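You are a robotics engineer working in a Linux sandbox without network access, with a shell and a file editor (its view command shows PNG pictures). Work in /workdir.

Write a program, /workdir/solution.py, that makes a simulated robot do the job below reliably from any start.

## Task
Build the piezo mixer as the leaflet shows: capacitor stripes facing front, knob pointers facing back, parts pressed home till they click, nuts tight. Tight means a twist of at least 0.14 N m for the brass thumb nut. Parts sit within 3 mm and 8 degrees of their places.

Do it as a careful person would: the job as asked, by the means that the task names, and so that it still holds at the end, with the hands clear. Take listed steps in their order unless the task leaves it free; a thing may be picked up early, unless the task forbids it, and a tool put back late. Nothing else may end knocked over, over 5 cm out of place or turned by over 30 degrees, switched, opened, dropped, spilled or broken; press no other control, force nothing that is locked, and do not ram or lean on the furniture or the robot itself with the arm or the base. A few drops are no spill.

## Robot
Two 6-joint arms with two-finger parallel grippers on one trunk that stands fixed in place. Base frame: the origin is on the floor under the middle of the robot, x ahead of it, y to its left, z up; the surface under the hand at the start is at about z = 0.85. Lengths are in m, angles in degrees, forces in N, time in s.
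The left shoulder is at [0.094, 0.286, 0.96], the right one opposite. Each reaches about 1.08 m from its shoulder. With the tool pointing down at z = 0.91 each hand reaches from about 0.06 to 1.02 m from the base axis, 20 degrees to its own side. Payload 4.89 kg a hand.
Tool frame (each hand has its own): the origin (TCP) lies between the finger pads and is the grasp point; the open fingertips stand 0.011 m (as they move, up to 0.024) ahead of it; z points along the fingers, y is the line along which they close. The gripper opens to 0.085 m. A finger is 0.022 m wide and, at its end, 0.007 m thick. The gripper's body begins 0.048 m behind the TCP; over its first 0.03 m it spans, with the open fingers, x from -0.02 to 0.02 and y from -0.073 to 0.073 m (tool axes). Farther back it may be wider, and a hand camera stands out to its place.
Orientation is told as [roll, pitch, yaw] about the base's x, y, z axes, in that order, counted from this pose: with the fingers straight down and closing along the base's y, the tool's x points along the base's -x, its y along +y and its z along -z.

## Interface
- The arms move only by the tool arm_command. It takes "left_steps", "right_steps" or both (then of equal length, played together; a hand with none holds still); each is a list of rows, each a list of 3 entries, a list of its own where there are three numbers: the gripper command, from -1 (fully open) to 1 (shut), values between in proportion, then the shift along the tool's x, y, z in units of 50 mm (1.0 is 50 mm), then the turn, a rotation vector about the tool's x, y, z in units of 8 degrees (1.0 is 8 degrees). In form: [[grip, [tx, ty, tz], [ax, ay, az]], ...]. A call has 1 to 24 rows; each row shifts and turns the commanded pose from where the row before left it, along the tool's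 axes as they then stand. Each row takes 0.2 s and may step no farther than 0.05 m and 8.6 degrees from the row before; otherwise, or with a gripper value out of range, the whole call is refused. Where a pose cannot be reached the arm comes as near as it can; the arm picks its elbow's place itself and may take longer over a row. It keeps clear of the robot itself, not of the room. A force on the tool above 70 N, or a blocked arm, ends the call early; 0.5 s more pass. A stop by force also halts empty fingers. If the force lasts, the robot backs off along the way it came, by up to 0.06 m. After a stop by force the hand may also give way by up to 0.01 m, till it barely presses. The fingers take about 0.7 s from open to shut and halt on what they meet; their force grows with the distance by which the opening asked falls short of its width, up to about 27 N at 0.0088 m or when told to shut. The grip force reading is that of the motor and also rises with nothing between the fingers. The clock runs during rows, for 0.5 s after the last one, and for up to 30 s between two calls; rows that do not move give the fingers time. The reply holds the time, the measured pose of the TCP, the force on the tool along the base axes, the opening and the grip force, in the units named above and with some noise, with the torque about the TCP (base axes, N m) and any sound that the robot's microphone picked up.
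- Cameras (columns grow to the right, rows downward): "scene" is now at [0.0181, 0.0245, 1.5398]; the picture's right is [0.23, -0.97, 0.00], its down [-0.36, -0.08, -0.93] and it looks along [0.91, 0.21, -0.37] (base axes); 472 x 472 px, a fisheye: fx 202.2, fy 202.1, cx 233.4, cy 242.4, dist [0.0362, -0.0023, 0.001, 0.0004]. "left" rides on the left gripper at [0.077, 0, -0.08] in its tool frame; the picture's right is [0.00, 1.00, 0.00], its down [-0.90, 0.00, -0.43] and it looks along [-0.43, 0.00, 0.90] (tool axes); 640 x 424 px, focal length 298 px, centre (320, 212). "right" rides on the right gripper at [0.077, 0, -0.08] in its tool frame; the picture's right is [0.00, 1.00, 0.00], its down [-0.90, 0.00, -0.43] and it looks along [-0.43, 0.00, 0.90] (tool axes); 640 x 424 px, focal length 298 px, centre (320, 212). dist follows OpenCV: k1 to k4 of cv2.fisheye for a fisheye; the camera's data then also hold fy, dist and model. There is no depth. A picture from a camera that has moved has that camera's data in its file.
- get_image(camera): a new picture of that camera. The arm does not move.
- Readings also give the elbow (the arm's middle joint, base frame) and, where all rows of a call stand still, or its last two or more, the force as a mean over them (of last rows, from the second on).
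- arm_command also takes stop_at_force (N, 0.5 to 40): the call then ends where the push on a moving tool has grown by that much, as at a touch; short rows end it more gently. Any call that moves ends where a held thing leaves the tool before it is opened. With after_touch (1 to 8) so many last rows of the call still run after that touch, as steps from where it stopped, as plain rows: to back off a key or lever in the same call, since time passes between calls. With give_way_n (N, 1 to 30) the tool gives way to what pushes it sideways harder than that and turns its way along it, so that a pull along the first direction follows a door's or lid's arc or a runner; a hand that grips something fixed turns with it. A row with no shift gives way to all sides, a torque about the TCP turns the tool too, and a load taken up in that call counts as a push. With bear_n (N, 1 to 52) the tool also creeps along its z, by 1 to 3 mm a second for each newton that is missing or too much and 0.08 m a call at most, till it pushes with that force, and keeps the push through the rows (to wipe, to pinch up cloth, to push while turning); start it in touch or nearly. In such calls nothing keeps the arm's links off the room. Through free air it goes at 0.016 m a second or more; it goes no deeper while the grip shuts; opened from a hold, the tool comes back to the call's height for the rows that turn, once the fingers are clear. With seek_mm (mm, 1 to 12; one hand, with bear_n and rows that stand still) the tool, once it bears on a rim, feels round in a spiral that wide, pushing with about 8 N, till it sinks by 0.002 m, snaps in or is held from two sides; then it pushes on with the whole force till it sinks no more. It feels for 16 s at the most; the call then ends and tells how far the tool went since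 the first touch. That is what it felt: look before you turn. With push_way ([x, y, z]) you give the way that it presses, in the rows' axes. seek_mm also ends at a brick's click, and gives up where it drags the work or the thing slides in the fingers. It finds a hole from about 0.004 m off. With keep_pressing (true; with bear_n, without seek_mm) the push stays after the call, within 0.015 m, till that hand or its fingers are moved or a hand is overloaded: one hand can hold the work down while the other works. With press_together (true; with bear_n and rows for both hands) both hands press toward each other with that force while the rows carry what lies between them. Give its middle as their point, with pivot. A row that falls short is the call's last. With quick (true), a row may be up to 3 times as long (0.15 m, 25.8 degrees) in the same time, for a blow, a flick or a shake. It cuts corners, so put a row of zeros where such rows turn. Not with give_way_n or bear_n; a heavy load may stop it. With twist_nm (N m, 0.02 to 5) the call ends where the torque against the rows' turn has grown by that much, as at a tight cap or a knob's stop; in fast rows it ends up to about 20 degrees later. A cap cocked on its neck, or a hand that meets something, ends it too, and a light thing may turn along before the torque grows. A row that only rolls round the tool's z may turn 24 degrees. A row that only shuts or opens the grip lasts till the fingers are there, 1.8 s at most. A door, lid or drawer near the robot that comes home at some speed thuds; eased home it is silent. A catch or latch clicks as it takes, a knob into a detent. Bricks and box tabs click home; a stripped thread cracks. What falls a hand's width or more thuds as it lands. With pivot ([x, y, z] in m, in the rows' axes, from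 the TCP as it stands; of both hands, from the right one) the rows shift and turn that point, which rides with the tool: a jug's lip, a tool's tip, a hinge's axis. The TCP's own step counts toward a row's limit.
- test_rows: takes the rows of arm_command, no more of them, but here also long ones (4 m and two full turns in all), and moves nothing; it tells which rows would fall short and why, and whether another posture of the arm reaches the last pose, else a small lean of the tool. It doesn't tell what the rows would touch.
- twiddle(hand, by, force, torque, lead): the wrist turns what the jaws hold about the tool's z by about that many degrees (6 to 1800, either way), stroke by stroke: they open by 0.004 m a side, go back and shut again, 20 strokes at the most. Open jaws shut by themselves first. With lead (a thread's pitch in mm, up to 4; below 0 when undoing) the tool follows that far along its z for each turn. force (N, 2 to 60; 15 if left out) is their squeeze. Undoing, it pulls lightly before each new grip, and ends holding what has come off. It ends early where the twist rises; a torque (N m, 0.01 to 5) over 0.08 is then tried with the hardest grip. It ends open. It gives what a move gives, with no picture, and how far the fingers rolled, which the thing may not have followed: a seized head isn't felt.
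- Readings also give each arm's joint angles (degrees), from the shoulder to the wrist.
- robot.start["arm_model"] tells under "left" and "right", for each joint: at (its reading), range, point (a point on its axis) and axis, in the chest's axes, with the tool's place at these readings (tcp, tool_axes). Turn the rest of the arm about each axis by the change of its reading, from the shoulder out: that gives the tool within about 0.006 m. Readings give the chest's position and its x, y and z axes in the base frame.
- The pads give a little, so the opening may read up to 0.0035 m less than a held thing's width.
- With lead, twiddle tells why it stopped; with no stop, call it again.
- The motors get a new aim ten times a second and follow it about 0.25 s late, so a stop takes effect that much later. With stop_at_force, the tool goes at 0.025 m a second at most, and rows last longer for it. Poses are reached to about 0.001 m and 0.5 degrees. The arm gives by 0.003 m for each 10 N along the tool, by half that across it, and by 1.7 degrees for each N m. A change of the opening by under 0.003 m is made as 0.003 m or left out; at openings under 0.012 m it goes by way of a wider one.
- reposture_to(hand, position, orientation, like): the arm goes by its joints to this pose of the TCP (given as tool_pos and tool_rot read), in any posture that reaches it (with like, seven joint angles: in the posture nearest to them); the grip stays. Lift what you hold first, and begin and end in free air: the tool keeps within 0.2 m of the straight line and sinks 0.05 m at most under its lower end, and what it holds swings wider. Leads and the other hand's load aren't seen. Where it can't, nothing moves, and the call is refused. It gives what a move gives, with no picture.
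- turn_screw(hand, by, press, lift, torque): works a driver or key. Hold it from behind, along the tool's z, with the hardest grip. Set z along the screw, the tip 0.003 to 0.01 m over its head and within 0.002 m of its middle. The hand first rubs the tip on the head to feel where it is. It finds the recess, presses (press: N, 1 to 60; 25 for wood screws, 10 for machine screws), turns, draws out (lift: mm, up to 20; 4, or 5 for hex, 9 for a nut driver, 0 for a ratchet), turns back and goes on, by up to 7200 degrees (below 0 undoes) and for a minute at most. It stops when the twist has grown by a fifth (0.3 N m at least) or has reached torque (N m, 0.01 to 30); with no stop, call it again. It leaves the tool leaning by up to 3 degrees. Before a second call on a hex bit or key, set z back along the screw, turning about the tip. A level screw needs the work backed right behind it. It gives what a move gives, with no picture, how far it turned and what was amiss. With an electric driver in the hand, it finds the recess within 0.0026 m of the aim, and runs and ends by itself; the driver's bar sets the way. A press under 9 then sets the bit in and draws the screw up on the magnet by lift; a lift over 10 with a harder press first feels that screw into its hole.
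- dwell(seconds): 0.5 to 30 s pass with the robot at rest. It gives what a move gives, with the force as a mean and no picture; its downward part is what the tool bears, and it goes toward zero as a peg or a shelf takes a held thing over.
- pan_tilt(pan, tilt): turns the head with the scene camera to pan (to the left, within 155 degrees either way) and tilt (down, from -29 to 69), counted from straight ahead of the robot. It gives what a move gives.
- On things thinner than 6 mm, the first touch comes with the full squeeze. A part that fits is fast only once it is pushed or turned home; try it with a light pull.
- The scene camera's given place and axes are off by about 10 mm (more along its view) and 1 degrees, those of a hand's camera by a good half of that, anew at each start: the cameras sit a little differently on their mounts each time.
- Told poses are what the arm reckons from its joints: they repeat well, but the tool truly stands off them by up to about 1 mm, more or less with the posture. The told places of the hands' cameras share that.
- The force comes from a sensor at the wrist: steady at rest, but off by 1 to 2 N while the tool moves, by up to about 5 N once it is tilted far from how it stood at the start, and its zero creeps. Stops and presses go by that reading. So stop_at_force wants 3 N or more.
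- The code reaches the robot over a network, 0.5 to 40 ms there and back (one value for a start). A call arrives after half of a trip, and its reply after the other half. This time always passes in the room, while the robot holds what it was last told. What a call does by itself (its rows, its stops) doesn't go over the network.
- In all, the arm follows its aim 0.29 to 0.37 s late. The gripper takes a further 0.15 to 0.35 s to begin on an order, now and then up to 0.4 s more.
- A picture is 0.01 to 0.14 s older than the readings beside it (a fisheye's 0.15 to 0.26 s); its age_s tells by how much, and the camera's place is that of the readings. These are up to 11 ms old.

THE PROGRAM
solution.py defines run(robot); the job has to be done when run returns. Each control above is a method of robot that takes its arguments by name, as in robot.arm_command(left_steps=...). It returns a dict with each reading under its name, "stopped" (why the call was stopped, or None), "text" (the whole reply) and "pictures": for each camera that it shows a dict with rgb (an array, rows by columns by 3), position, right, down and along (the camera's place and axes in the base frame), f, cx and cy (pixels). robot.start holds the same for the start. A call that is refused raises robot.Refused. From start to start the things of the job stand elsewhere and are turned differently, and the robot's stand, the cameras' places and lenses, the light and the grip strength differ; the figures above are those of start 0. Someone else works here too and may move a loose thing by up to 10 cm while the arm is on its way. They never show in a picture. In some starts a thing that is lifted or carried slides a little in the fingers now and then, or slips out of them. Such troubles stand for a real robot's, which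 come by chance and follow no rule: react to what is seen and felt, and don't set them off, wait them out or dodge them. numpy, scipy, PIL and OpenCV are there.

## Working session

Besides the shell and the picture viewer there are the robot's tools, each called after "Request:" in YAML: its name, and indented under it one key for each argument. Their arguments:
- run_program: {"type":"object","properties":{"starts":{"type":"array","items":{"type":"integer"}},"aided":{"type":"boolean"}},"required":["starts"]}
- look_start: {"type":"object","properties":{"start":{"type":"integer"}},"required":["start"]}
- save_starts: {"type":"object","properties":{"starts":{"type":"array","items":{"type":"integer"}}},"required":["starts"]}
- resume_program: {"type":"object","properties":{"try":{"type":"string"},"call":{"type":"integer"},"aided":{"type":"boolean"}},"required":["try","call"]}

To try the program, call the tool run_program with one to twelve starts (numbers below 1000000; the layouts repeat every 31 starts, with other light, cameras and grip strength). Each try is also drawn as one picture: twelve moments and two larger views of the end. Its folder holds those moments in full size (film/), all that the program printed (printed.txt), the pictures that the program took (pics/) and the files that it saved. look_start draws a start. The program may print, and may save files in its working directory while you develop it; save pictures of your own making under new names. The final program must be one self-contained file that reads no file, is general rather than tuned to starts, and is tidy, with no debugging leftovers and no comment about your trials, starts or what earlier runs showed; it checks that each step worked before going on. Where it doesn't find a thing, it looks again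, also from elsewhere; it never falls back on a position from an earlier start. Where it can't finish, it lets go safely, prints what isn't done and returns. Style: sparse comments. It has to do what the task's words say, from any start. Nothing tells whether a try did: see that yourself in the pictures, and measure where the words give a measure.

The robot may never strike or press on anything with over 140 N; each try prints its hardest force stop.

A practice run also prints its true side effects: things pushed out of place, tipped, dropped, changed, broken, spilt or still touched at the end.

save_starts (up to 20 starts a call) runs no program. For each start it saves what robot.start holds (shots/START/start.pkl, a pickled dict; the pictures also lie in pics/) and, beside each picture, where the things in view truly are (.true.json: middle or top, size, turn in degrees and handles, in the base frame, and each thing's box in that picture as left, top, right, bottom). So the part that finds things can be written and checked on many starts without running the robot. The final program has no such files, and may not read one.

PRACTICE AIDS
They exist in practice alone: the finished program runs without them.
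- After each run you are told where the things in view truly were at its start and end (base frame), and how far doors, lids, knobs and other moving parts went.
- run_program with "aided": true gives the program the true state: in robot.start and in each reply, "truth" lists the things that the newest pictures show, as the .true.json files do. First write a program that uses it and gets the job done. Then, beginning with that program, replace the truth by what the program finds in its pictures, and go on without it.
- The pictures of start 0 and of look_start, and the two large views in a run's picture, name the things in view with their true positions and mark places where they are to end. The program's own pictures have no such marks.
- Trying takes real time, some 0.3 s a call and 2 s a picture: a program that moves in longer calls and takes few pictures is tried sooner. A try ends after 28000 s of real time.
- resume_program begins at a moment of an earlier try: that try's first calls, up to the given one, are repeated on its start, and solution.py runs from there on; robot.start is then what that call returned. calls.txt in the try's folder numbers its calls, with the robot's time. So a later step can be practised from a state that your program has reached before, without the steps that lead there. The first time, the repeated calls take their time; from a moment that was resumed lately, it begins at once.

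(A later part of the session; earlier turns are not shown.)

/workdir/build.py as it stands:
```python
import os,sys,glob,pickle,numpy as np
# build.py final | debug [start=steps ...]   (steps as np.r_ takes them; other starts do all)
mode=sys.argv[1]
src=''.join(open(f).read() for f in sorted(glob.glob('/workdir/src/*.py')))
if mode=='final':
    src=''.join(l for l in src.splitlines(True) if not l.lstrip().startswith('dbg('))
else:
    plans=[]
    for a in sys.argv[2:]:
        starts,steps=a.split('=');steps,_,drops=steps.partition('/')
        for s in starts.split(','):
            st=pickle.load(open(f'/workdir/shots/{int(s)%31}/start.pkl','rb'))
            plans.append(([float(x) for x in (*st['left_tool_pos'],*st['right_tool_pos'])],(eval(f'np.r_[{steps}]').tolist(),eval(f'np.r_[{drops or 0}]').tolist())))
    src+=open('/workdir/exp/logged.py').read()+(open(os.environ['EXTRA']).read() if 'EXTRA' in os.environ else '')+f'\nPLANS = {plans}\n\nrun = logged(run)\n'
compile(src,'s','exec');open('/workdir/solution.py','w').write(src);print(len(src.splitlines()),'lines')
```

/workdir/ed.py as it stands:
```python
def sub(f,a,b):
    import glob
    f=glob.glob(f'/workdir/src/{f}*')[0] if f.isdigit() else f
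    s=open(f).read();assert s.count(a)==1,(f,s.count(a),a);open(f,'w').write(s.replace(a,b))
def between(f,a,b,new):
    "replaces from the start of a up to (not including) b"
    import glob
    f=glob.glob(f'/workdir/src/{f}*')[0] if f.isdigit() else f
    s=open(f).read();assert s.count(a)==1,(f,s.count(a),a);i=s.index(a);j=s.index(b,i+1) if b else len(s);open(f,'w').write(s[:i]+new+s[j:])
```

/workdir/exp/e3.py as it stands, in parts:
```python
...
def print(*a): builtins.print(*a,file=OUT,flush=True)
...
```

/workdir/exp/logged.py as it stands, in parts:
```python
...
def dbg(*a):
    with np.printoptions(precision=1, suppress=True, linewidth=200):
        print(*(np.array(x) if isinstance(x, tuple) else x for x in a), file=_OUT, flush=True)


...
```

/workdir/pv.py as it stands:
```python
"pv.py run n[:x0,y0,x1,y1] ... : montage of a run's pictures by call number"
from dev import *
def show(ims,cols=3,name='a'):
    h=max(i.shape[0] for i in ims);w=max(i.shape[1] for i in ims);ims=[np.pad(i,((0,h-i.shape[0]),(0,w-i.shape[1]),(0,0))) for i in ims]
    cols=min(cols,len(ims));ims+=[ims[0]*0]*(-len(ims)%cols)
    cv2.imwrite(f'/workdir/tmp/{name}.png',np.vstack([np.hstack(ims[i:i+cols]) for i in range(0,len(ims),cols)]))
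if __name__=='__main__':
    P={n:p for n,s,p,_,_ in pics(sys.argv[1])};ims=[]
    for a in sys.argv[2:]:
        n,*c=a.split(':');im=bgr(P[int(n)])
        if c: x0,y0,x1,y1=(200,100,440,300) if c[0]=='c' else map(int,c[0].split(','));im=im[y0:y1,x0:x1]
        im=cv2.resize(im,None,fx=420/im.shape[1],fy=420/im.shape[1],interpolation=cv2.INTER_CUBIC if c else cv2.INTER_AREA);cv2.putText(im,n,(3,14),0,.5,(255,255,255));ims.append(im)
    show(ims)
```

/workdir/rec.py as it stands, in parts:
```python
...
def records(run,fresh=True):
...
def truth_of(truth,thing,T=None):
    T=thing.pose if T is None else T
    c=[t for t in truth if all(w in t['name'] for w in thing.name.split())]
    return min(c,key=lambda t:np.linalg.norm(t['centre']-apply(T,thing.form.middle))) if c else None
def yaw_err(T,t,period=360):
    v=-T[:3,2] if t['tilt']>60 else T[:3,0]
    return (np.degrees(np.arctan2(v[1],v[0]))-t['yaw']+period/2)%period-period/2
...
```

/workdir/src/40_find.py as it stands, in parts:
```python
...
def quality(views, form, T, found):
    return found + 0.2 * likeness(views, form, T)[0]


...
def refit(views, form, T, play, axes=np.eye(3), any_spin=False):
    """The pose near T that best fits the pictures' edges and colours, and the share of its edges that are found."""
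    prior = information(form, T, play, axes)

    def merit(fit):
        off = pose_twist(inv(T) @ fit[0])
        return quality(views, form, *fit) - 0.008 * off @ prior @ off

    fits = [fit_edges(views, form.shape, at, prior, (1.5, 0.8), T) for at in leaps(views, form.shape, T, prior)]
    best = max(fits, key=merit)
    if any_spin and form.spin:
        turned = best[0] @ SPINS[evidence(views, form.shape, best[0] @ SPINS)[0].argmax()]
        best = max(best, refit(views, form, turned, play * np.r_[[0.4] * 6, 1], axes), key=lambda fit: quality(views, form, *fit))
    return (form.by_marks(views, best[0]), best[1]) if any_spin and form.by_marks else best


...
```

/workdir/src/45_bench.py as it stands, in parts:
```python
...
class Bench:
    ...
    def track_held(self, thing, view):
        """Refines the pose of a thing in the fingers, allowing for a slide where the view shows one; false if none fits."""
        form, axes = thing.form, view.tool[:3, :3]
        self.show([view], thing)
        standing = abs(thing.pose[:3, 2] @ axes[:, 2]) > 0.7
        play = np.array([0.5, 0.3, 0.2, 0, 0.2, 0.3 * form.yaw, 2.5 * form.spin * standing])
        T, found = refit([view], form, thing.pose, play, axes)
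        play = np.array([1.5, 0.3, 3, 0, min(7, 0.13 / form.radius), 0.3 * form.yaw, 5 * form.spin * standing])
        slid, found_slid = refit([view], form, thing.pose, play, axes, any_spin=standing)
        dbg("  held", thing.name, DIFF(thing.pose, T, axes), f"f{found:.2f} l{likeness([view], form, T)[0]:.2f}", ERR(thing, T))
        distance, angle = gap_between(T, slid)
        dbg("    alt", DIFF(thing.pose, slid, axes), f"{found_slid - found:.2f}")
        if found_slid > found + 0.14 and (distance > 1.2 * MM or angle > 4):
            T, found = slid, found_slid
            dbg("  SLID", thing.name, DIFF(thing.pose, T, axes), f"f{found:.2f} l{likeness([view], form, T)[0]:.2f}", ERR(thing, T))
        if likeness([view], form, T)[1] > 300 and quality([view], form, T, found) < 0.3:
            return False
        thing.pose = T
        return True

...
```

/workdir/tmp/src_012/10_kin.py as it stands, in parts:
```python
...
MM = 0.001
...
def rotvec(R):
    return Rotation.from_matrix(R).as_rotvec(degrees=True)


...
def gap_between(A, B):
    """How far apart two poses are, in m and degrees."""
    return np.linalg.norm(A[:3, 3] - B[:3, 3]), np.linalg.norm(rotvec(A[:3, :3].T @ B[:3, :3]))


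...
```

View /workdir/tmp/a.png

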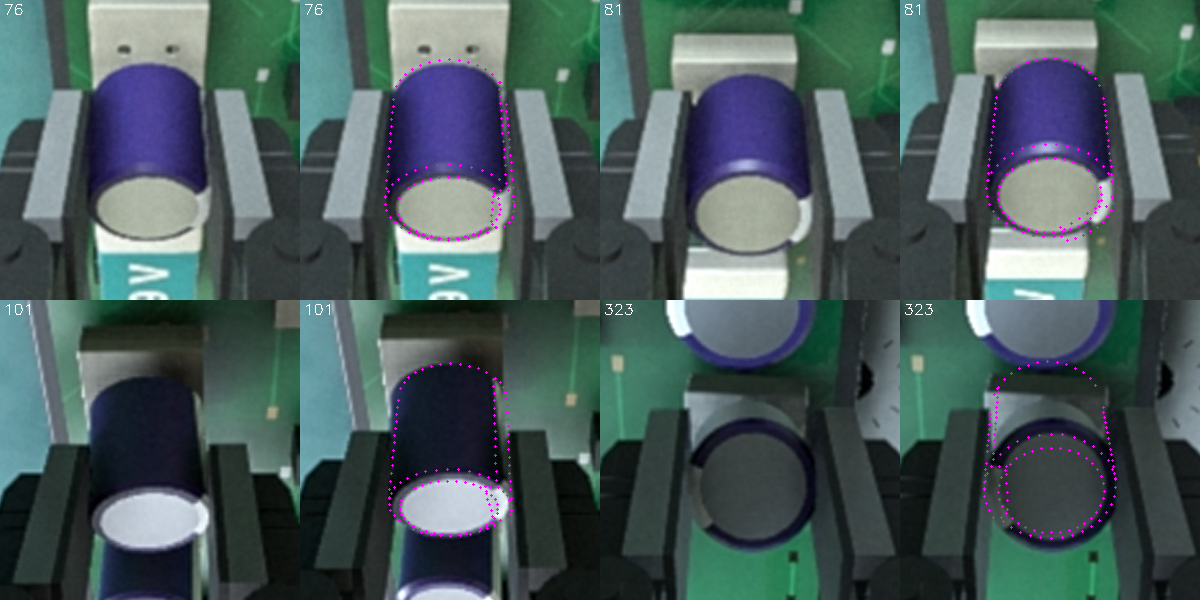

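```bash
cd /workdir && export OMP_NUM_THREADS=1 PYTHONPATH=/workdir:$PYTHONPATH && cat > tmp/e1.py <<'E'
from ed import *
sub('40','''        best = max(best, refit(views, form, turned, play * np.r_[[0.4] * 6, 1], axes), key=lambda fit: quality(views, form, *fit))
''','''        turned = refit(views, form, turned, play * np.r_[[0.4] * 6, 1], axes)
        dbg("    spin", round(gap_between(best[0], turned[0])[1]), f"{quality(views, form, *turned) - quality(views, form, *best):.2f}")
        if quality(views, form, *turned) > quality(views, form, *best) + 0.03:
            best = turned
''')
E
python tmp/e1.py; cat > tmp/k12.py <<'E'
from rec import *
import rec,dev
L=[]
def dbg2(*a): L.append(a)
dev.dbg=dbg2;dev.DIFF=lambda A,B,axes=np.eye(3):np.r_[axes.T @ (B[:3, 3] - A[:3, 3]) / MM, axes.T @ rotvec(B[:3, :3] @ A[:3, :3].T)].round(1)
for run in sys.argv[1:]:
    for n,name,b,args,truth,tn in records(run):
        if name in('track_held','track') and 'capac' in tn:
            a=args();t=a[0];L.clear();T0=t.pose
            getattr(b,name)(*a)
            sp=[l[1:] for l in L if 'spin' in l[0]]
            tr=truth_of(truth,t,T0)
            if sp and sp[0][0]>10: print(run[-2:],n,name,sp,tr and tr['tilt'],tr and round(yaw_err(T0,tr)),tr and t.pose is not None and round(yaw_err(t.pose,tr)))
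E
(python tmp/k12.py 017_start2 017_start14 017_start5 017_start6 017_start7 > tmp/o1.txt 2>&1 &) ; python tmp/k12.py 017_start8 017_start10 017_start13 014_start9 014_start11 014_start12 > tmp/o2.txt 2>&1; sleep 40; cat tmp/o1.txt tmp/o2.txt
```

```text
t2 71 track_held [(121, '-0.04')] 0 4 3
t2 74 track_held [(20, '-0.05')] 0 3 3
t2 76 track_held [(40, '-0.08')] 0 3 3
t2 81 track_held [(43, '0.08')] 10 8 -34
t2 86 track_held [(29, '0.02')] 1 -30 -30
t2 92 track_held [(12, '-0.00')] 1 -29 -29
14 76 track_held [(28, '-0.03')] 1 -3 -3
14 79 track_held [(112, '-0.05')] 1 -3 -2
14 81 track_held [(28, '-0.08')] 1 -2 -2
14 87 track_held [(37, '-0.06')] 7 -1 0
14 118 track_held [(160, '-0.08')] 45 -2 -1
14 307 track_held [(72, '0.06')] 47 -19 -18
14 314 track_held [(90, '-0.08')] 2 -12 -12
14 317 track_held [(92, '-0.02')] 2 -12 -12
14 319 track_held [(11, '-0.00')] 1 -12 -12
14 323 track_held [(107, '-0.04')] 25 -12 -12
t5 89 track [(14, '-0.05')] 0 2 1
t5 93 track_held [(20, '-0.03')] 0 2 0
t5 96 track_held [(16, '-0.03')] 0 0 0
t5 98 track_held [(20, '-0.03')] 0 -1 -1
t7 90 track_held [(52, '-0.10')] 1 1 1
t7 94 track_held [(13, '-0.05')] 1 1 1
t8 155 track_held [(14, '-0.04')] 0 2 1
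10 82 track_held [(20, '-0.06')] 1 -1 -1
10 84 track_held [(15, '-0.05')] 1 0 0
11 64 track_held [(20, '-0.04')] 0 -2 -2
11 69 track_held [(27, '-0.03')] 0 -3 -2
12 85 track_held [(121, '-0.07')] 0 1 0
12 88 track_held [(79, '-0.10')] 0 0 0
12 90 track_held [(112, '-0.06')] 0 -1 -1
```

```bash
cd /workdir && export OMP_NUM_THREADS=1 PYTHONPATH=/workdir:$PYTHONPATH && cat > tmp/e1.py <<'E'
from ed import *
sub('40','''        turned = refit(views, form, turned, play * np.r_[[0.4] * 6, 1], axes)
        dbg("    spin", round(gap_between(best[0], turned[0])[1]), f"{quality(views, form, *turned) - quality(views, form, *best):.2f}")
        if quality(views, form, *turned) > quality(views, form, *best) + 0.03:
            best = turned
''','''        turned = refit(views, form, turned, play * np.r_[[0.4] * 6, 1], axes)
        best = max(best, turned, key=lambda fit: quality(views, form, *fit))
''')
sub('45','play, axes, any_spin=standing)','play, axes)')
E
python tmp/e1.py; python build.py debug; cat fake.py | head -5
```

```text
2212 lines
"""kinematic stand-in for dry runs: blank pictures, no contact"""
from dev import *
class Fake:
    class Refused(Exception): pass
    def __init__(s,start):
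```

Request:
run_program:
  starts: [2,5,14,0,15,16,17,18,19,20,21,22]
  aided: true

```text
start 2: the program ran to its end; ended at 1464 s after 730 calls; force stops 0; side effects: none; picture: runs/019_start2/film.png
truly, at the start (base frame, m): mixer chassis middle [0.691, 0.172, 0.887], turned -174.0 degrees; mixer panel middle [0.941, 0.188, 0.872], turned -87.0 degrees; purple capacitor middle [0.769, 0.468, 0.873], turned -90.0 degrees; purple capacitor middle [0.764, 0.303, 0.861], turned -67.0 degrees; orange output module middle [0.64, 0.392, 0.862], turned 20.0 degrees; red channel card middle [0.673, 0.528, 0.856], turned 84.0 degrees; yellow channel card middle [0.707, 0.343, 0.856], turned 8.0 degrees; green channel card middle [0.625, 0.325, 0.856], turned -143.0 degrees; blue channel card middle [0.951, 0.456, 0.856], turned 21.0 degrees; brass thumb nut middle [0.657, -0.014, 0.855], turned -58.0 degrees; brass thumb nut middle [0.716, -0.047, 0.855], turned -88.0 degrees; brass thumb nut middle [0.805, -0.084, 0.855], turned -76.0 degrees; red level knob middle [0.732, -0.093, 0.858], turned -47.0 degrees; yellow level knob middle [0.904, -0.064, 0.858], turned -124.0 degrees; green level knob middle [0.766, -0.03, 0.858], turned -107.0 degrees; blue level knob middle [0.821, -0.154, 0.858], turned 155.0 degrees
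truly, at the end (base frame, m): mixer chassis middle [0.688, 0.172, 0.887], turned -173.0 degrees; mixer panel middle [0.687, 0.171, 0.92], turned -173.0 degrees; brass thumb nut middle [0.811, 0.124, 0.917], turned 115.0 degrees; brass thumb nut middle [0.564, 0.22, 0.917], turned 153.0 degrees; brass thumb nut middle [0.579, 0.096, 0.917], turned 55.0 degrees; red level knob middle [0.762, 0.227, 0.921], turned -174.0 degrees; yellow level knob middle [0.726, 0.223, 0.921], turned -173.0 degrees; green level knob middle [0.69, 0.218, 0.921], turned -171.0 degrees; blue level knob middle [0.654, 0.214, 0.921], turned -173.0 degrees; large black knob middle [0.61, 0.199, 0.921], turned -171.0 degrees
truly, parts that move: bottom left small parts cabinet drawer slides from 0 (shut) to 125 (open) mm: 0 at the start, 0 to 0 on the way, 0 at the end
real 2926 cpu 158 from 02:25:40

start 5: the program ran to its end; ended at 1534 s after 781 calls; force stops 0; side effects: none; picture: runs/019_start5/film.png
truly, at the start (base frame, m): mixer chassis middle [0.604, 0.165, 0.887], turned -54.0 degrees; mixer panel middle [0.845, 0.162, 0.872], turned -90.0 degrees; block battery middle [0.584, 0.557, 0.859], turned 26.0 degrees; purple capacitor middle [0.712, 0.457, 0.873], turned -93.0 degrees; purple capacitor middle [0.708, 0.361, 0.873], turned -93.0 degrees; orange output module middle [0.501, 0.358, 0.862], turned -16.0 degrees; red channel card middle [0.471, 0.469, 0.856], turned -74.0 degrees; yellow channel card middle [0.75, 0.553, 0.856], turned -139.0 degrees; green channel card middle [0.573, 0.372, 0.856], turned 95.0 degrees; blue channel card middle [0.894, 0.384, 0.856], turned 63.0 degrees; brass thumb nut middle [0.649, -0.013, 0.855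], turned -86.0 degrees; brass thumb nut middle [0.588, -0.09, 0.855], turned -59.0 degrees; brass thumb nut middle [0.588, -0.024, 0.855], turned -70.0 degrees; brass thumb nut middle [0.706, -0.072, 0.855], turned 131.0 degrees; red level knob middle [0.756, -0.082, 0.858], turned -41.0 degrees; yellow level knob middle [0.828, -0.045, 0.858], turned -169.0 degrees
truly, at the end (base frame, m): mixer chassis middle [0.604, 0.165, 0.887], turned -54.0 degrees; mixer panel middle [0.603, 0.164, 0.92], turned -54.0 degrees; brass thumb nut middle [0.623, 0.034, 0.917], turned 125.0 degrees; red level knob middle [0.519, 0.202, 0.921], turned -52.0 degrees; yellow level knob middle [0.54, 0.173, 0.921], turned -53.0 degrees; green level knob middle [0.562, 0.144, 0.921], turned -54.0 degrees; blue level knob middle [0.583, 0.115, 0.921], turned -55.0 degrees; large black knob middle [0.618, 0.084, 0.921], turned -52.0 degrees; sponge middle [0.65, -0.43, 0.866]; sprung tester contact middle [0.64, -0.545, 0.868], slid to -0.0 (shut 0.0, open 0.003); battery tester middle [0.66, -0.57, 0.861], turned -90.0 degrees
truly, parts that move: top left small parts cabinet drawer slides from 0 (shut) to 125 (open) mm: 0 at the start, 0 to 0 on the way, 0 at the end; bottom left small parts cabinet drawer slides from 0 (shut) to 125 (open) mm: 0 at the start, 0 to 0 on the way, 0 at the end; middle left small parts cabinet drawer slides from 0 (shut) to 125 (open) mm: 0 at the start, 0 to 0 on the way, 0 at the end; sprung tester contact slides from 0 (shut) to 3 (open) mm: -0 at the start, -0 to -0 on the way, -0 at the end
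real 2997 cpu 143 from 02:26:08

start 14: the program ran to its end; ended at 1477 s after 791 calls; force stops 0; side effects: none; picture: runs/019_start14/film.png
truly, at the start (base frame, m): mixer chassis middle [0.77, 0.175, 0.887], turned -90.0 degrees; mixer panel middle [0.94, 0.161, 0.872], turned -91.0 degrees; block battery middle [0.918, 0.343, 0.859], turned -11.0 degrees; purple capacitor middle [0.769, 0.468, 0.873], turned -90.0 degrees; purple capacitor middle [0.767, 0.317, 0.861], turned -86.0 degrees; orange output module middle [0.662, 0.514, 0.862], turned 108.0 degrees; red channel card middle [0.725, 0.401, 0.856], turned -1.0 degrees; yellow channel card middle [0.643, 0.242, 0.856], turned 73.0 degrees; green channel card middle [0.673, 0.353, 0.856], turned 24.0 degrees; blue channel card middle [1.026, 0.455, 0.856], turned -19.0 degrees; brass thumb nut middle [0.685, 0.003, 0.855], turned -81.0 degrees; brass thumb nut middle [0.662, -0.046, 0.855], turned 173.0 degrees; brass thumb nut middle [0.781, -0.002, 0.855], turned -83.0 degrees; brass thumb nut middle [0.726, -0.064, 0.855], turned -108.0 degrees; red level knob middle [0.846, -0.119, 0.858], turned -54.0 degrees; yellow level knob middle [0.901, -0.02, 0.858], turned -180.0 degrees
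truly, at the end (base frame, m): mixer chassis middle [0.769, 0.174, 0.887], turned -90.0 degrees; mixer panel middle [0.77, 0.174, 0.92], turned -90.0 degrees; brass thumb nut middle [0.708, 0.057, 0.917], turned 9.0 degrees; brass thumb nut middle [0.832, 0.057, 0.917], turned 122.0 degrees; brass thumb nut middle [0.707, 0.291, 0.917], turned 43.0 degrees; red level knob middle [0.723, 0.254, 0.921], turned -89.0 degrees; yellow level knob middle [0.723, 0.218, 0.921], turned -89.0 degrees; green level knob middle [0.723, 0.182, 0.921], turned -92.0 degrees; blue level knob middle [0.723, 0.146, 0.921], turned -91.0 degrees
truly, parts that move: middle middle small parts cabinet drawer slides from 0 (shut) to 125 (open) mm: 0 at the start, 0 to 0 on the way, 0 at the end; bottom middle small parts cabinet drawer slides from 0 (shut) to 125 (open) mm: 0 at the start, 0 to 0 on the way, 0 at the end; bottom left small parts cabinet drawer slides from 0 (shut) to 125 (open) mm: 0 at the start, 0 to 0 on the way, 0 at the end
real 3070 cpu 179 from 02:25:38

start 0: the program ran to its end; ended at 1290 s after 677 calls; force stops 0; side effects: none; picture: runs/019_start0/film.png
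truly, at the start (base frame, m): mixer chassis middle [0.643, 0.18, 0.887], turned -3.0 degrees; mixer panel middle [0.899, 0.227, 0.872], turned -90.0 degrees; block battery middle [0.571, 0.449, 0.859], turned -119.0 degrees; purple capacitor middle [0.719, 0.518, 0.873], turned -90.0 degrees; purple capacitor middle [0.647, 0.375, 0.861], turned 18.0 degrees; orange output module middle [0.528, 0.385, 0.862], turned -73.0 degrees; red channel card middle [0.55, 0.538, 0.856], turned -160.0 degrees; yellow channel card middle [0.582, 0.313, 0.856], turned -106.0 degrees; green channel card middle [0.739, 0.335, 0.856], turned 3.0 degrees; blue channel card middle [0.868, 0.509, 0.856], turned 119.0 degrees; brass thumb nut middle [0.63, 0.041, 0.855], turned 75.0 degrees; brass thumb nut middle [0.62, -0.042, 0.855], turned -121.0 degrees; brass thumb nut middle [0.692, 0.069, 0.855], turned -129.0 degrees; brass thumb nut middle [0.68, -0.054, 0.855], turned -77.0 degrees; red level knob middle [0.75, 0.059, 0.858], turned 28.0 degrees; yellow level knob middle [0.793, -0.032, 0.858], turned 167.0 degrees
truly, at the end (base frame, m): mixer chassis middle [0.643, 0.18, 0.887], turned -3.0 degrees; mixer panel middle [0.643, 0.181, 0.92], turned -3.0 degrees; brass thumb nut middle [0.763, 0.236, 0.917], turned -99.0 degrees; brass thumb nut middle [0.757, 0.113, 0.917], turned 81.0 degrees; brass thumb nut middle [0.523, 0.124, 0.917], turned -28.0 degrees; red level knob middle [0.561, 0.138, 0.921], turned -3.0 degrees; yellow level knob middle [0.597, 0.136, 0.921], turned -1.0 degrees; green level knob middle [0.633, 0.135, 0.921], turned -4.0 degrees; blue level knob middle [0.668, 0.133, 0.921], turned -5.0 degrees; large black knob middle [0.715, 0.141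, 0.921], turned -3.0 degrees; sponge middle [0.7, -0.38, 0.866]; sprung tester contact middle [0.69, -0.495, 0.868], slid to -0.0 (shut 0.0, open 0.003); battery tester middle [0.71, -0.52, 0.861], turned -90.0 degrees
truly, parts that move: middle left small parts cabinet drawer slides from 0 (shut) to 125 (open) mm: 0 at the start, 0 to 0 on the way, 0 at the end; sprung tester contact slides from 0 (shut) to 3 (open) mm: -0 at the start, -0 to -0 on the way, -0 at the end
real 2694 cpu 142 from 02:25:13

start 15: the program ran to its end; ended at 1258 s after 684 calls; force stops 0; side effects: none; picture: runs/019_start15/film.png
truly, at the start (base frame, m): mixer chassis middle [0.657, 0.166, 0.887], turned -81.0 degrees; mixer panel middle [0.858, 0.182, 0.872], turned -92.0 degrees; block battery middle [0.885, 0.376, 0.859], turned 122.0 degrees; purple capacitor middle [0.719, 0.468, 0.873], turned -90.0 degrees; purple capacitor middle [0.719, 0.372, 0.873], turned -90.0 degrees; orange output module middle [0.501, 0.249, 0.862], turned -60.0 degrees; red channel card middle [0.633, 0.376, 0.856], turned -132.0 degrees; yellow channel card middle [0.86, 0.514, 0.856], turned -88.0 degrees; green channel card middle [0.617, 0.519, 0.856], turned 164.0 degrees; blue channel card middle [0.584, 0.452, 0.856], turned -117.0 degrees; brass thumb nut middle [0.687, -0.008, 0.855], turned -100.0 degrees; brass thumb nut middle [0.557, -0.015, 0.855], turned -55.0 degrees; brass thumb nut middle [0.733, -0.01, 0.855], turned -92.0 degrees; brass thumb nut middle [0.67, -0.101, 0.855], turned -68.0 degrees; red level knob middle [0.826, -0.1, 0.858], turned -28.0 degrees; yellow level knob middle [0.901, -0.019, 0.858], turned 127.0 degrees
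truly, at the end (base frame, m): mixer chassis middle [0.655, 0.166, 0.887], turned -82.0 degrees; mixer panel middle [0.655, 0.166, 0.92], turned -82.0 degrees; orange output module middle [0.678, 0.086, 0.881], turned -82.0 degrees; brass thumb nut middle [0.7, 0.291, 0.917], turned 114.0 degrees; brass thumb nut middle [0.577, 0.273, 0.917], turned 77.0 degrees; brass thumb nut middle [0.61, 0.041, 0.917], turned 92.0 degrees; brass thumb nut middle [0.733, 0.059, 0.917], turned 144.0 degrees; red level knob middle [0.598, 0.239, 0.921], turned -85.0 degrees; yellow level knob middle [0.603, 0.203, 0.921], turned -81.0 degrees; green level knob middle [0.608, 0.167, 0.921], turned -83.0 degrees; blue level knob middle [0.614, 0.132, 0.921], turned -84.0 degrees; sponge middle [0.7, -0.43, 0.866]; sprung tester contact middle [0.69, -0.545, 0.868], slid to -0.0 (shut 0.0, open 0.003)
truly, parts that move: bottom left small parts cabinet drawer slides from 0 (shut) to 125 (open) mm: 0 at the start, 0 to 0 on the way, 0 at the end; middle left small parts cabinet drawer slides from 0 (shut) to 125 (open) mm: 0 at the start, 0 to 0 on the way, 0 at the end; sprung tester contact slides from 0 (shut) to 3 (open) mm: -0 at the start, -0 to -0 on the way, -0 at the end
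real 2598 cpu 133 from 02:25:12

start 16: the program ran to its end; ended at 1415 s after 742 calls; force stops 0; side effects: none; picture: runs/019_start16/film.png
truly, at the start (base frame, m): mixer chassis middle [0.665, 0.222, 0.887], turned 85.0 degrees; mixer panel middle [0.898, 0.225, 0.872], turned -90.0 degrees; block battery middle [0.879, 0.574, 0.859], turned 112.0 degrees; purple capacitor middle [0.719, 0.518, 0.873], turned -90.0 degrees; purple capacitor middle [0.719, 0.422, 0.873], turned -90.0 degrees; orange output module middle [0.668, 0.553, 0.862], turned -17.0 degrees; red channel card middle [0.875, 0.471, 0.856], turned 9.0 degrees; yellow channel card middle [0.858, 0.403, 0.856], turned 108.0 degrees; green channel card middle [0.949, 0.421, 0.856], turned 134.0 degrees; blue channel card middle [0.654, 0.444, 0.856], turned 133.0 degrees; brass thumb nut middle [0.64, 0.047, 0.855], turned -100.0 degrees; brass thumb nut middle [0.658, -0.028, 0.855], turned -101.0 degrees; brass thumb nut middle [0.788, 0.096, 0.855], turned -105.0 degrees; brass thumb nut middle [0.754, 0.028, 0.855], turned -76.0 degrees; red level knob middle [0.709, -0.021, 0.858], turned -56.0 degrees; yellow level knob middle [0.803, -0.011, 0.858], turned -152.0 degrees
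truly, at the end (base frame, m): mixer chassis middle [0.662, 0.223, 0.887], turned 84.0 degrees; mixer panel middle [0.661, 0.224, 0.92], turned 84.0 degrees; block battery middle [0.604, 0.167, 0.877], turned 84.0 degrees; brass thumb nut middle [0.612, 0.346, 0.917], turned 122.0 degrees; brass thumb nut middle [0.589, 0.113, 0.917], turned 21.0 degrees; brass thumb nut middle [0.735, 0.333, 0.917], turned 50.0 degrees; brass thumb nut middle [0.712, 0.1, 0.917], turned 88.0 degrees; red level knob middle [0.7, 0.139, 0.921], turned 87.0 degrees; yellow level knob middle [0.703, 0.175, 0.921], turned 86.0 degrees; green level knob middle [0.707, 0.211, 0.921], turned 84.0 degrees; blue level knob middle [0.71, 0.246, 0.921], turned 84.0 degrees; large black knob middle [0.705, 0.293, 0.921], turned 84.0 degrees; sponge middle [0.7, -0.38, 0.866]; sprung tester contact middle [0.69, -0.495, 0.868], slid to -0.0 (shut 0.0, open 0.003); battery tester middle [0.71, -0.52, 0.861], turned -90.0 degrees
truly, parts that move: bottom left small parts cabinet drawer slides from 0 (shut) to 125 (open) mm: 0 at the start, 0 to 0 on the way, 0 at the end; sprung tester contact slides from 0 (shut) to 3 (open) mm: -0 at the start, -0 to -0 on the way, -0 at the end
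real 2787 cpu 150 from 02:26:07

start 17: the program ran to its end; ended at 148 s after 73 calls; force stops 0; side effects: none; picture: runs/019_start17/film.png
truly, at the start (base frame, m): mixer chassis middle [0.626, 0.215, 0.887], turned 18.0 degrees; mixer panel middle [0.872, 0.157, 0.872], turned -89.0 degrees; block battery middle [0.788, 0.563, 0.859], turned 1.0 degrees; purple capacitor middle [0.728, 0.46, 0.873], turned -91.0 degrees; purple capacitor middle [0.727, 0.364, 0.873], turned -91.0 degrees; orange output module middle [0.942, 0.515, 0.862], turned -46.0 degrees; red channel card middle [0.898, 0.455, 0.856], turned 97.0 degrees; yellow channel card middle [0.811, 0.516, 0.856], turned -122.0 degrees; green channel card middle [0.873, 0.39, 0.856], turned 9.0 degrees; blue channel card middle [0.582, 0.39, 0.856], turned 96.0 degrees; brass thumb nut middle [0.618, 0.008, 0.855], turned -59.0 degrees; brass thumb nut middle [0.674, 0.037, 0.855], turned -84.0 degrees; brass thumb nut middle [0.702, -0.05, 0.855], turned -122.0 degrees; brass thumb nut middle [0.761, 0.016, 0.855], turned -72.0 degrees; red level knob middle [0.75, -0.065, 0.858], turned 178.0 degrees; yellow level knob middle [0.884, -0.004, 0.858], turned -151.0 degrees
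truly, at the end (base frame, m): mixer chassis middle [0.626, 0.215, 0.887], turned 18.0 degrees; mixer panel middle [0.872, 0.157, 0.872], turned -89.0 degrees; block battery middle [0.789, 0.563, 0.859], turned 0.0 degrees; orange output module middle [0.942, 0.515, 0.862], turned -46.0 degrees; yellow channel card middle [0.811, 0.516, 0.856], turned -122.0 degrees; blue channel card middle [0.582, 0.39, 0.856], turned 96.0 degrees; brass thumb nut middle [0.618, 0.008, 0.855], turned -59.0 degrees; brass thumb nut middle [0.674, 0.037, 0.855], turned -84.0 degrees; pink parts rack middle [0.763, 0.411, 0.857], turned -91.0 degrees; sponge middle [0.7, -0.43, 0.866]; sprung tester contact middle [0.69, -0.545, 0.868], slid to -0.0 (shut 0.0, open 0.003)
truly, parts that move: sprung tester contact slides from 0 (shut) to 3 (open) mm: -0 at the start, -0 to -0 on the way, -0 at the end
Stopped: the hand met something on its way down. Not done: battery, capacitor, capacitor, module, red card, yellow card, green card, blue card, panel, nut, nut, nut, nut, red knob, yellow knob, green knob, blue knob, black knob
real 509 cpu 69 from 02:25:12

start 18: the program ran to its end; ended at 1296 s after 662 calls; force stops 0; side effects: none; picture: runs/019_start18/film.png
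truly, at the start (base frame, m): mixer chassis middle [0.727, 0.193, 0.887], turned -91.0 degrees; mixer panel middle [0.898, 0.175, 0.872], turned -90.0 degrees; block battery middle [0.509, 0.416, 0.859], turned -146.0 degrees; purple capacitor middle [0.741, 0.478, 0.873], turned -88.0 degrees; purple capacitor middle [0.744, 0.382, 0.873], turned -88.0 degrees; orange output module middle [0.533, 0.219, 0.862], turned 124.0 degrees; red channel card middle [0.582, 0.439, 0.856], turned 3.0 degrees; yellow channel card middle [0.653, 0.523, 0.856], turned 64.0 degrees; green channel card middle [0.574, 0.276, 0.856], turned 179.0 degrees; blue channel card middle [0.906, 0.441, 0.856], turned -88.0 degrees; brass thumb nut middle [0.69, -0.027, 0.855], turned -109.0 degrees; brass thumb nut middle [0.633, -0.062, 0.855], turned -113.0 degrees; brass thumb nut middle [0.698, 0.021, 0.855], turned 170.0 degrees; brass thumb nut middle [0.725, -0.096, 0.855], turned 47.0 degrees; red level knob middle [0.899, -0.058, 0.858], turned -73.0 degrees; yellow level knob middle [0.876, -0.014, 0.858], turned -175.0 degrees
truly, at the end (base frame, m): mixer chassis middle [0.726, 0.192, 0.887], turned -91.0 degrees; mixer panel middle [0.727, 0.192, 0.92], turned -91.0 degrees; brass thumb nut middle [0.662, 0.076, 0.917], turned 96.0 degrees; brass thumb nut middle [0.791, 0.308, 0.917], turned 20.0 degrees; brass thumb nut middle [0.667, 0.31, 0.917], turned -169.0 degrees; red level knob middle [0.682, 0.273, 0.921], turned -93.0 degrees; yellow level knob middle [0.681, 0.237, 0.921], turned -89.0 degrees; green level knob middle [0.681, 0.201, 0.921], turned -91.0 degrees; blue level knob middle [0.68, 0.165, 0.921], turned -92.0 degrees; sponge middle [0.7, -0.43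, 0.866]; sprung tester contact middle [0.69, -0.545, 0.868], slid to -0.0 (shut 0.0, open 0.003)
truly, parts that move: middle left small parts cabinet drawer slides from 0 (shut) to 125 (open) mm: 0 at the start, 0 to 0 on the way, 0 at the end; bottom left small parts cabinet drawer slides from 0 (shut) to 125 (open) mm: 0 at the start, 0 to 0 on the way, 0 at the end; top left small parts cabinet drawer slides from 0 (shut) to 125 (open) mm: 0 at the start, 0 to 0 on the way, 0 at the end; sprung tester contact slides from 0 (shut) to 3 (open) mm: -0 at the start, -0 to -0 on the way, -0 at the end
real 2687 cpu 145 from 02:26:09

start 19: the program ran to its end; ended at 1441 s after 759 calls; force stops 0; side effects: none; picture: runs/019_start19/film.png
truly, at the start (base frame, m): mixer chassis middle [0.57, 0.275, 0.887], turned -90.0 degrees; mixer panel middle [0.745, 0.274, 0.872], turned -92.0 degrees; block battery middle [0.721, 0.451, 0.859], turned -92.0 degrees; purple capacitor middle [0.569, 0.568, 0.873], turned -90.0 degrees; purple capacitor middle [0.474, 0.442, 0.861], turned 88.0 degrees; orange output module middle [0.802, 0.532, 0.862], turned -140.0 degrees; red channel card middle [0.437, 0.292, 0.856], turned 163.0 degrees; yellow channel card middle [0.726, 0.525, 0.856], turned 10.0 degrees; blue channel card middle [0.498, 0.518, 0.856], turned 68.0 degrees; brass thumb nut middle [0.457, 0.115, 0.855], turned 46.0 degrees; brass thumb nut middle [0.521, 0.057, 0.855], turned -78.0 degrees; brass thumb nut middle [0.588, 0.118, 0.855], turned -91.0 degrees; brass thumb nut middle [0.519, -0.012, 0.855], turned -165.0 degrees; red level knob middle [0.764, 0.112, 0.858], turned -82.0 degrees; yellow level knob middle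 [0.703, 0.071, 0.858], turned -162.0 degrees; green level knob middle [0.609, 0.063, 0.858], turned -70.0 degrees
truly, at the end (base frame, m): mixer chassis middle [0.569, 0.274, 0.887], turned -90.0 degrees; mixer panel middle [0.569, 0.275, 0.92], turned -90.0 degrees; brass thumb nut middle [0.506, 0.158, 0.917], turned 44.0 degrees; brass thumb nut middle [0.631, 0.391, 0.917], turned 140.0 degrees; red level knob middle [0.523, 0.355, 0.921], turned -90.0 degrees; yellow level knob middle [0.523, 0.319, 0.921], turned -90.0 degrees; green level knob middle [0.523, 0.283, 0.921], turned -89.0 degrees; blue level knob middle [0.522, 0.247, 0.921], turned -92.0 degrees; large black knob middle [0.532, 0.201, 0.921], turned -91.0 degrees; sprung tester contact middle [0.54, -0.445, 0.868], slid to -0.0 (shut 0.0, open 0.003); sponge middle [0.55, -0.33, 0.866]; battery tester middle [0.56, -0.47, 0.861], turned -90.0 degrees; grey scrap tray middle [0.675, -0.44, 0.862], turned -90.0 degrees; white battery cell middle [0.665, -0.258, 0.859], turned 0.0 degrees; blue parts tray middle [0.665, -0.24, 0.861], turned -90.0 degrees; purple battery cell middle [0.665, -0.228, 0.859], turned 0.0 degrees
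truly, parts that move: middle left small parts cabinet drawer slides from 0 (shut) to 125 (open) mm: 0 at the start, 0 to 0 on the way, 0 at the end; bottom left small parts cabinet drawer slides from 0 (shut) to 125 (open) mm: 0 at the start, 0 to 0 on the way, 0 at the end; sprung tester contact slides from 0 (shut) to 3 (open) mm: -0 at the start, -0 to -0 on the way, -0 at the end
real 2824 cpu 155 from 02:25:41

start 20: the program ran to its end; ended at 1298 s after 676 calls; force stops 0; side effects: none; picture: runs/019_start20/film.png
truly, at the start (base frame, m): mixer chassis middle [0.663, 0.22, 0.887], turned -1.0 degrees; mixer panel middle [0.895, 0.269, 0.872], turned -90.0 degrees; block battery middle [0.594, 0.58, 0.859], turned 83.0 degrees; purple capacitor middle [0.824, 0.541, 0.873], turned -73.0 degrees; purple capacitor middle [0.686, 0.436, 0.861], turned 95.0 degrees; orange output module middle [0.7, 0.5, 0.862], turned -88.0 degrees; red channel card middle [0.687, 0.631, 0.856], turned -148.0 degrees; yellow channel card middle [0.91, 0.63, 0.856], turned -157.0 degrees; green channel card middle [0.636, 0.354, 0.856], turned -131.0 degrees; blue channel card middle [0.565, 0.367, 0.856], turned -137.0 degrees; brass thumb nut middle [0.663, 0.105, 0.855], turned -65.0 degrees; brass thumb nut middle [0.635, 0.061, 0.855], turned -108.0 degrees; brass thumb nut middle [0.772, 0.103, 0.855], turned -82.0 degrees; brass thumb nut middle [0.719, 0.089, 0.855], turned 94.0 degrees; red level knob middle [0.896, 0.033, 0.858], turned -26.0 degrees; yellow level knob middle [0.836, 0.043, 0.858], turned 22.0 degrees
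truly, at the end (base frame, m): mixer chassis middle [0.661, 0.218, 0.887], turned -1.0 degrees; mixer panel middle [0.661, 0.218, 0.92], turned -1.0 degrees; brass thumb nut middle [0.777, 0.154, 0.917], turned 36.0 degrees; brass thumb nut middle [0.779, 0.278, 0.917], turned 133.0 degrees; brass thumb nut middle [0.543, 0.158, 0.917], turned 135.0 degrees; red level knob middle [0.58, 0.173, 0.921], turned -2.0 degrees; yellow level knob middle [0.616, 0.173, 0.921], turned -2.0 degrees; green level knob middle [0.652, 0.172, 0.921], turned 1.0 degrees; blue level knob middle [0.688, 0.172, 0.921], turned -1.0 degrees; large black knob middle [0.734, 0.181, 0.921], turned 0.0 degrees; sprung tester contact middle [0.69, -0.445, 0.868], slid to -0.0 (shut 0.0, open 0.003); sponge middle [0.7, -0.33, 0.866]; battery tester middle [0.71, -0.47, 0.861], turned -90.0 degrees
truly, parts that move: middle middle small parts cabinet drawer slides from 0 (shut) to 125 (open) mm: 0 at the start, 0 to 0 on the way, 0 at the end; bottom middle small parts cabinet drawer slides from 0 (shut) to 125 (open) mm: 0 at the start, 0 to 0 on the way, 0 at the end; bottom left small parts cabinet drawer slides from 0 (shut) to 125 (open) mm: 0 at the start, 0 to 0 on the way, 0 at the end; sprung tester contact slides from 0 (shut) to 3 (open) mm: -0 at the start, -0 to -0 on the way, -0 at the end
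real 2703 cpu 141 from 02:25:37

start 21: the program ran to its end; ended at 1329 s after 705 calls; force stops 0; side effects: none; picture: runs/019_start21/film.png
truly, at the start (base frame, m): mixer chassis middle [0.779, 0.183, 0.887], turned -90.0 degrees; mixer panel middle [0.948, 0.175, 0.872], turned -90.0 degrees; block battery middle [0.973, 0.455, 0.859], turned 49.0 degrees; purple capacitor middle [0.763, 0.461, 0.873], turned -98.0 degrees; purple capacitor middle [0.749, 0.366, 0.873], turned -98.0 degrees; orange output module middle [0.912, 0.415, 0.862], turned 156.0 degrees; red channel card middle [0.77, 0.542, 0.856], turned 123.0 degrees; yellow channel card middle [0.906, 0.345, 0.856], turned -47.0 degrees; green channel card middle [0.58, 0.225, 0.856], turned -112.0 degrees; blue channel card middle [0.988, 0.368, 0.856], turned 56.0 degrees; brass thumb nut middle [0.651, 0.093, 0.855], turned -56.0 degrees; brass thumb nut middle [0.742, -0.053, 0.855], turned 77.0 degrees; brass thumb nut middle [0.808, -0.021, 0.855], turned -77.0 degrees; brass thumb nut middle [0.752, -0.103, 0.855], turned -79.0 degrees; yellow level knob middle [0.807, -0.063, 0.858], turned 168.0 degrees; green level knob middle [0.861, -0.028, 0.858], turned -90.0 degrees
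truly, at the end (base frame, m): mixer chassis middle [0.778, 0.183, 0.887], turned -90.0 degrees; mixer panel middle [0.778, 0.184, 0.92], turned -90.0 degrees; brass thumb nut middle [0.841, 0.299, 0.917], turned 107.0 degrees; brass thumb nut middle [0.839, 0.065, 0.917], turned -58.0 degrees; brass thumb nut middle [0.717, 0.3, 0.917], turned 71.0 degrees; red level knob middle [0.732, 0.263, 0.921], turned -89.0 degrees; yellow level knob middle [0.732, 0.227, 0.921], turned -92.0 degrees; green level knob middle [0.732, 0.191, 0.921], turned -89.0 degrees; blue level knob middle [0.732, 0.155, 0.921], turned -93.0 degrees; large black knob middle [0.741, 0.109, 0.921], turned -90.0 degrees
truly, parts that move: middle left small parts cabinet drawer slides from 0 (shut) to 125 (open) mm: 0 at the start, 0 to 0 on the way, 0 at the end; bottom left small parts cabinet drawer slides from 0 (shut) to 125 (open) mm: 0 at the start, 0 to 0 on the way, 0 at the end; top left small parts cabinet drawer slides from 0 (shut) to 125 (open) mm: 0 at the start, 0 to 0 on the way, 0 at the end; middle middle small parts cabinet drawer slides from 0 (shut) to 125 (open) mm: 0 at the start, 0 to 0 on the way, 0 at the end; bottom middle small parts cabinet drawer slides from 0 (shut) to 125 (open) mm: 0 at the start, 0 to 0 on the way, 0 at the end
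real 2749 cpu 160 from 02:25:12

start 22: the program ran to its end; ended at 1264 s after 694 calls; force stops 0; side effects: none; picture: runs/019_start22/film.png
truly, at the start (base frame, m): mixer chassis middle [0.648, 0.181, 0.887], turned -114.0 degrees; mixer panel middle [0.879, 0.166, 0.872], turned -96.0 degrees; block battery middle [0.876, 0.467, 0.859], turned -81.0 degrees; purple capacitor middle [0.727, 0.465, 0.873], turned -88.0 degrees; purple capacitor middle [0.73, 0.369, 0.873], turned -88.0 degrees; orange output module middle [0.952, 0.355, 0.862], turned 18.0 degrees; yellow channel card middle [0.628, 0.465, 0.856], turned -30.0 degrees; green channel card middle [0.667, 0.371, 0.856], turned -91.0 degrees; blue channel card middle [0.58, 0.373, 0.856], turned -170.0 degrees; brass thumb nut middle [0.595, -0.026, 0.855], turned -96.0 degrees; brass thumb nut middle [0.674, -0.056, 0.855], turned -102.0 degrees; brass thumb nut middle [0.759, -0.011, 0.855], turned -64.0 degrees; brass thumb nut middle [0.626, -0.067, 0.855], turned -96.0 degrees; red level knob middle [0.688, -0.127, 0.858], turned -55.0 degrees; yellow level knob middle [0.801, -0.064, 0.858], turned 4.0 degrees; green level knob middle [0.875, -0.019, 0.858], turned -102.0 degrees
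truly, at the end (base frame, m): mixer chassis middle [0.647, 0.182, 0.887], turned -115.0 degrees; mixer panel middle [0.647, 0.182, 0.92], turned -115.0 degrees; brass thumb nut middle [0.654, 0.049, 0.917], turned 47.0 degrees; brass thumb nut middle [0.639, 0.314, 0.917], turned 26.0 degrees; brass thumb nut middle [0.752, 0.262, 0.917], turned 69.0 degrees; red level knob middle [0.638, 0.273, 0.921], turned -114.0 degrees; sponge middle [0.7, -0.43, 0.866]; sprung tester contact middle [0.69, -0.545, 0.868], slid to -0.0 (shut 0.0, open 0.003)
truly, parts that move: middle left small parts cabinet drawer slides from 0 (shut) to 125 (open) mm: 0 at the start, 0 to 0 on the way, 0 at the end; top left small parts cabinet drawer slides from 0 (shut) to 125 (open) mm: 0 at the start, 0 to 0 on the way, 0 at the end; bottom left small parts cabinet drawer slides from 0 (shut) to 125 (open) mm: 0 at the start, 0 to 0 on the way, 0 at the end; middle middle small parts cabinet drawer slides from 0 (shut) to 125 (open) mm: 0 at the start, 0 to 0 on the way, 0 at the end; bottom middle small parts cabinet drawer slides from 0 (shut) to 125 (open) mm: 0 at the start, 0 to 0 on the way, 0 at the end; sprung tester contact slides from 0 (shut) to 3 (open) mm: -0 at the start, -0 to -0 on the way, -0 at the end
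real 2580 cpu 133 from 02:26:09
```

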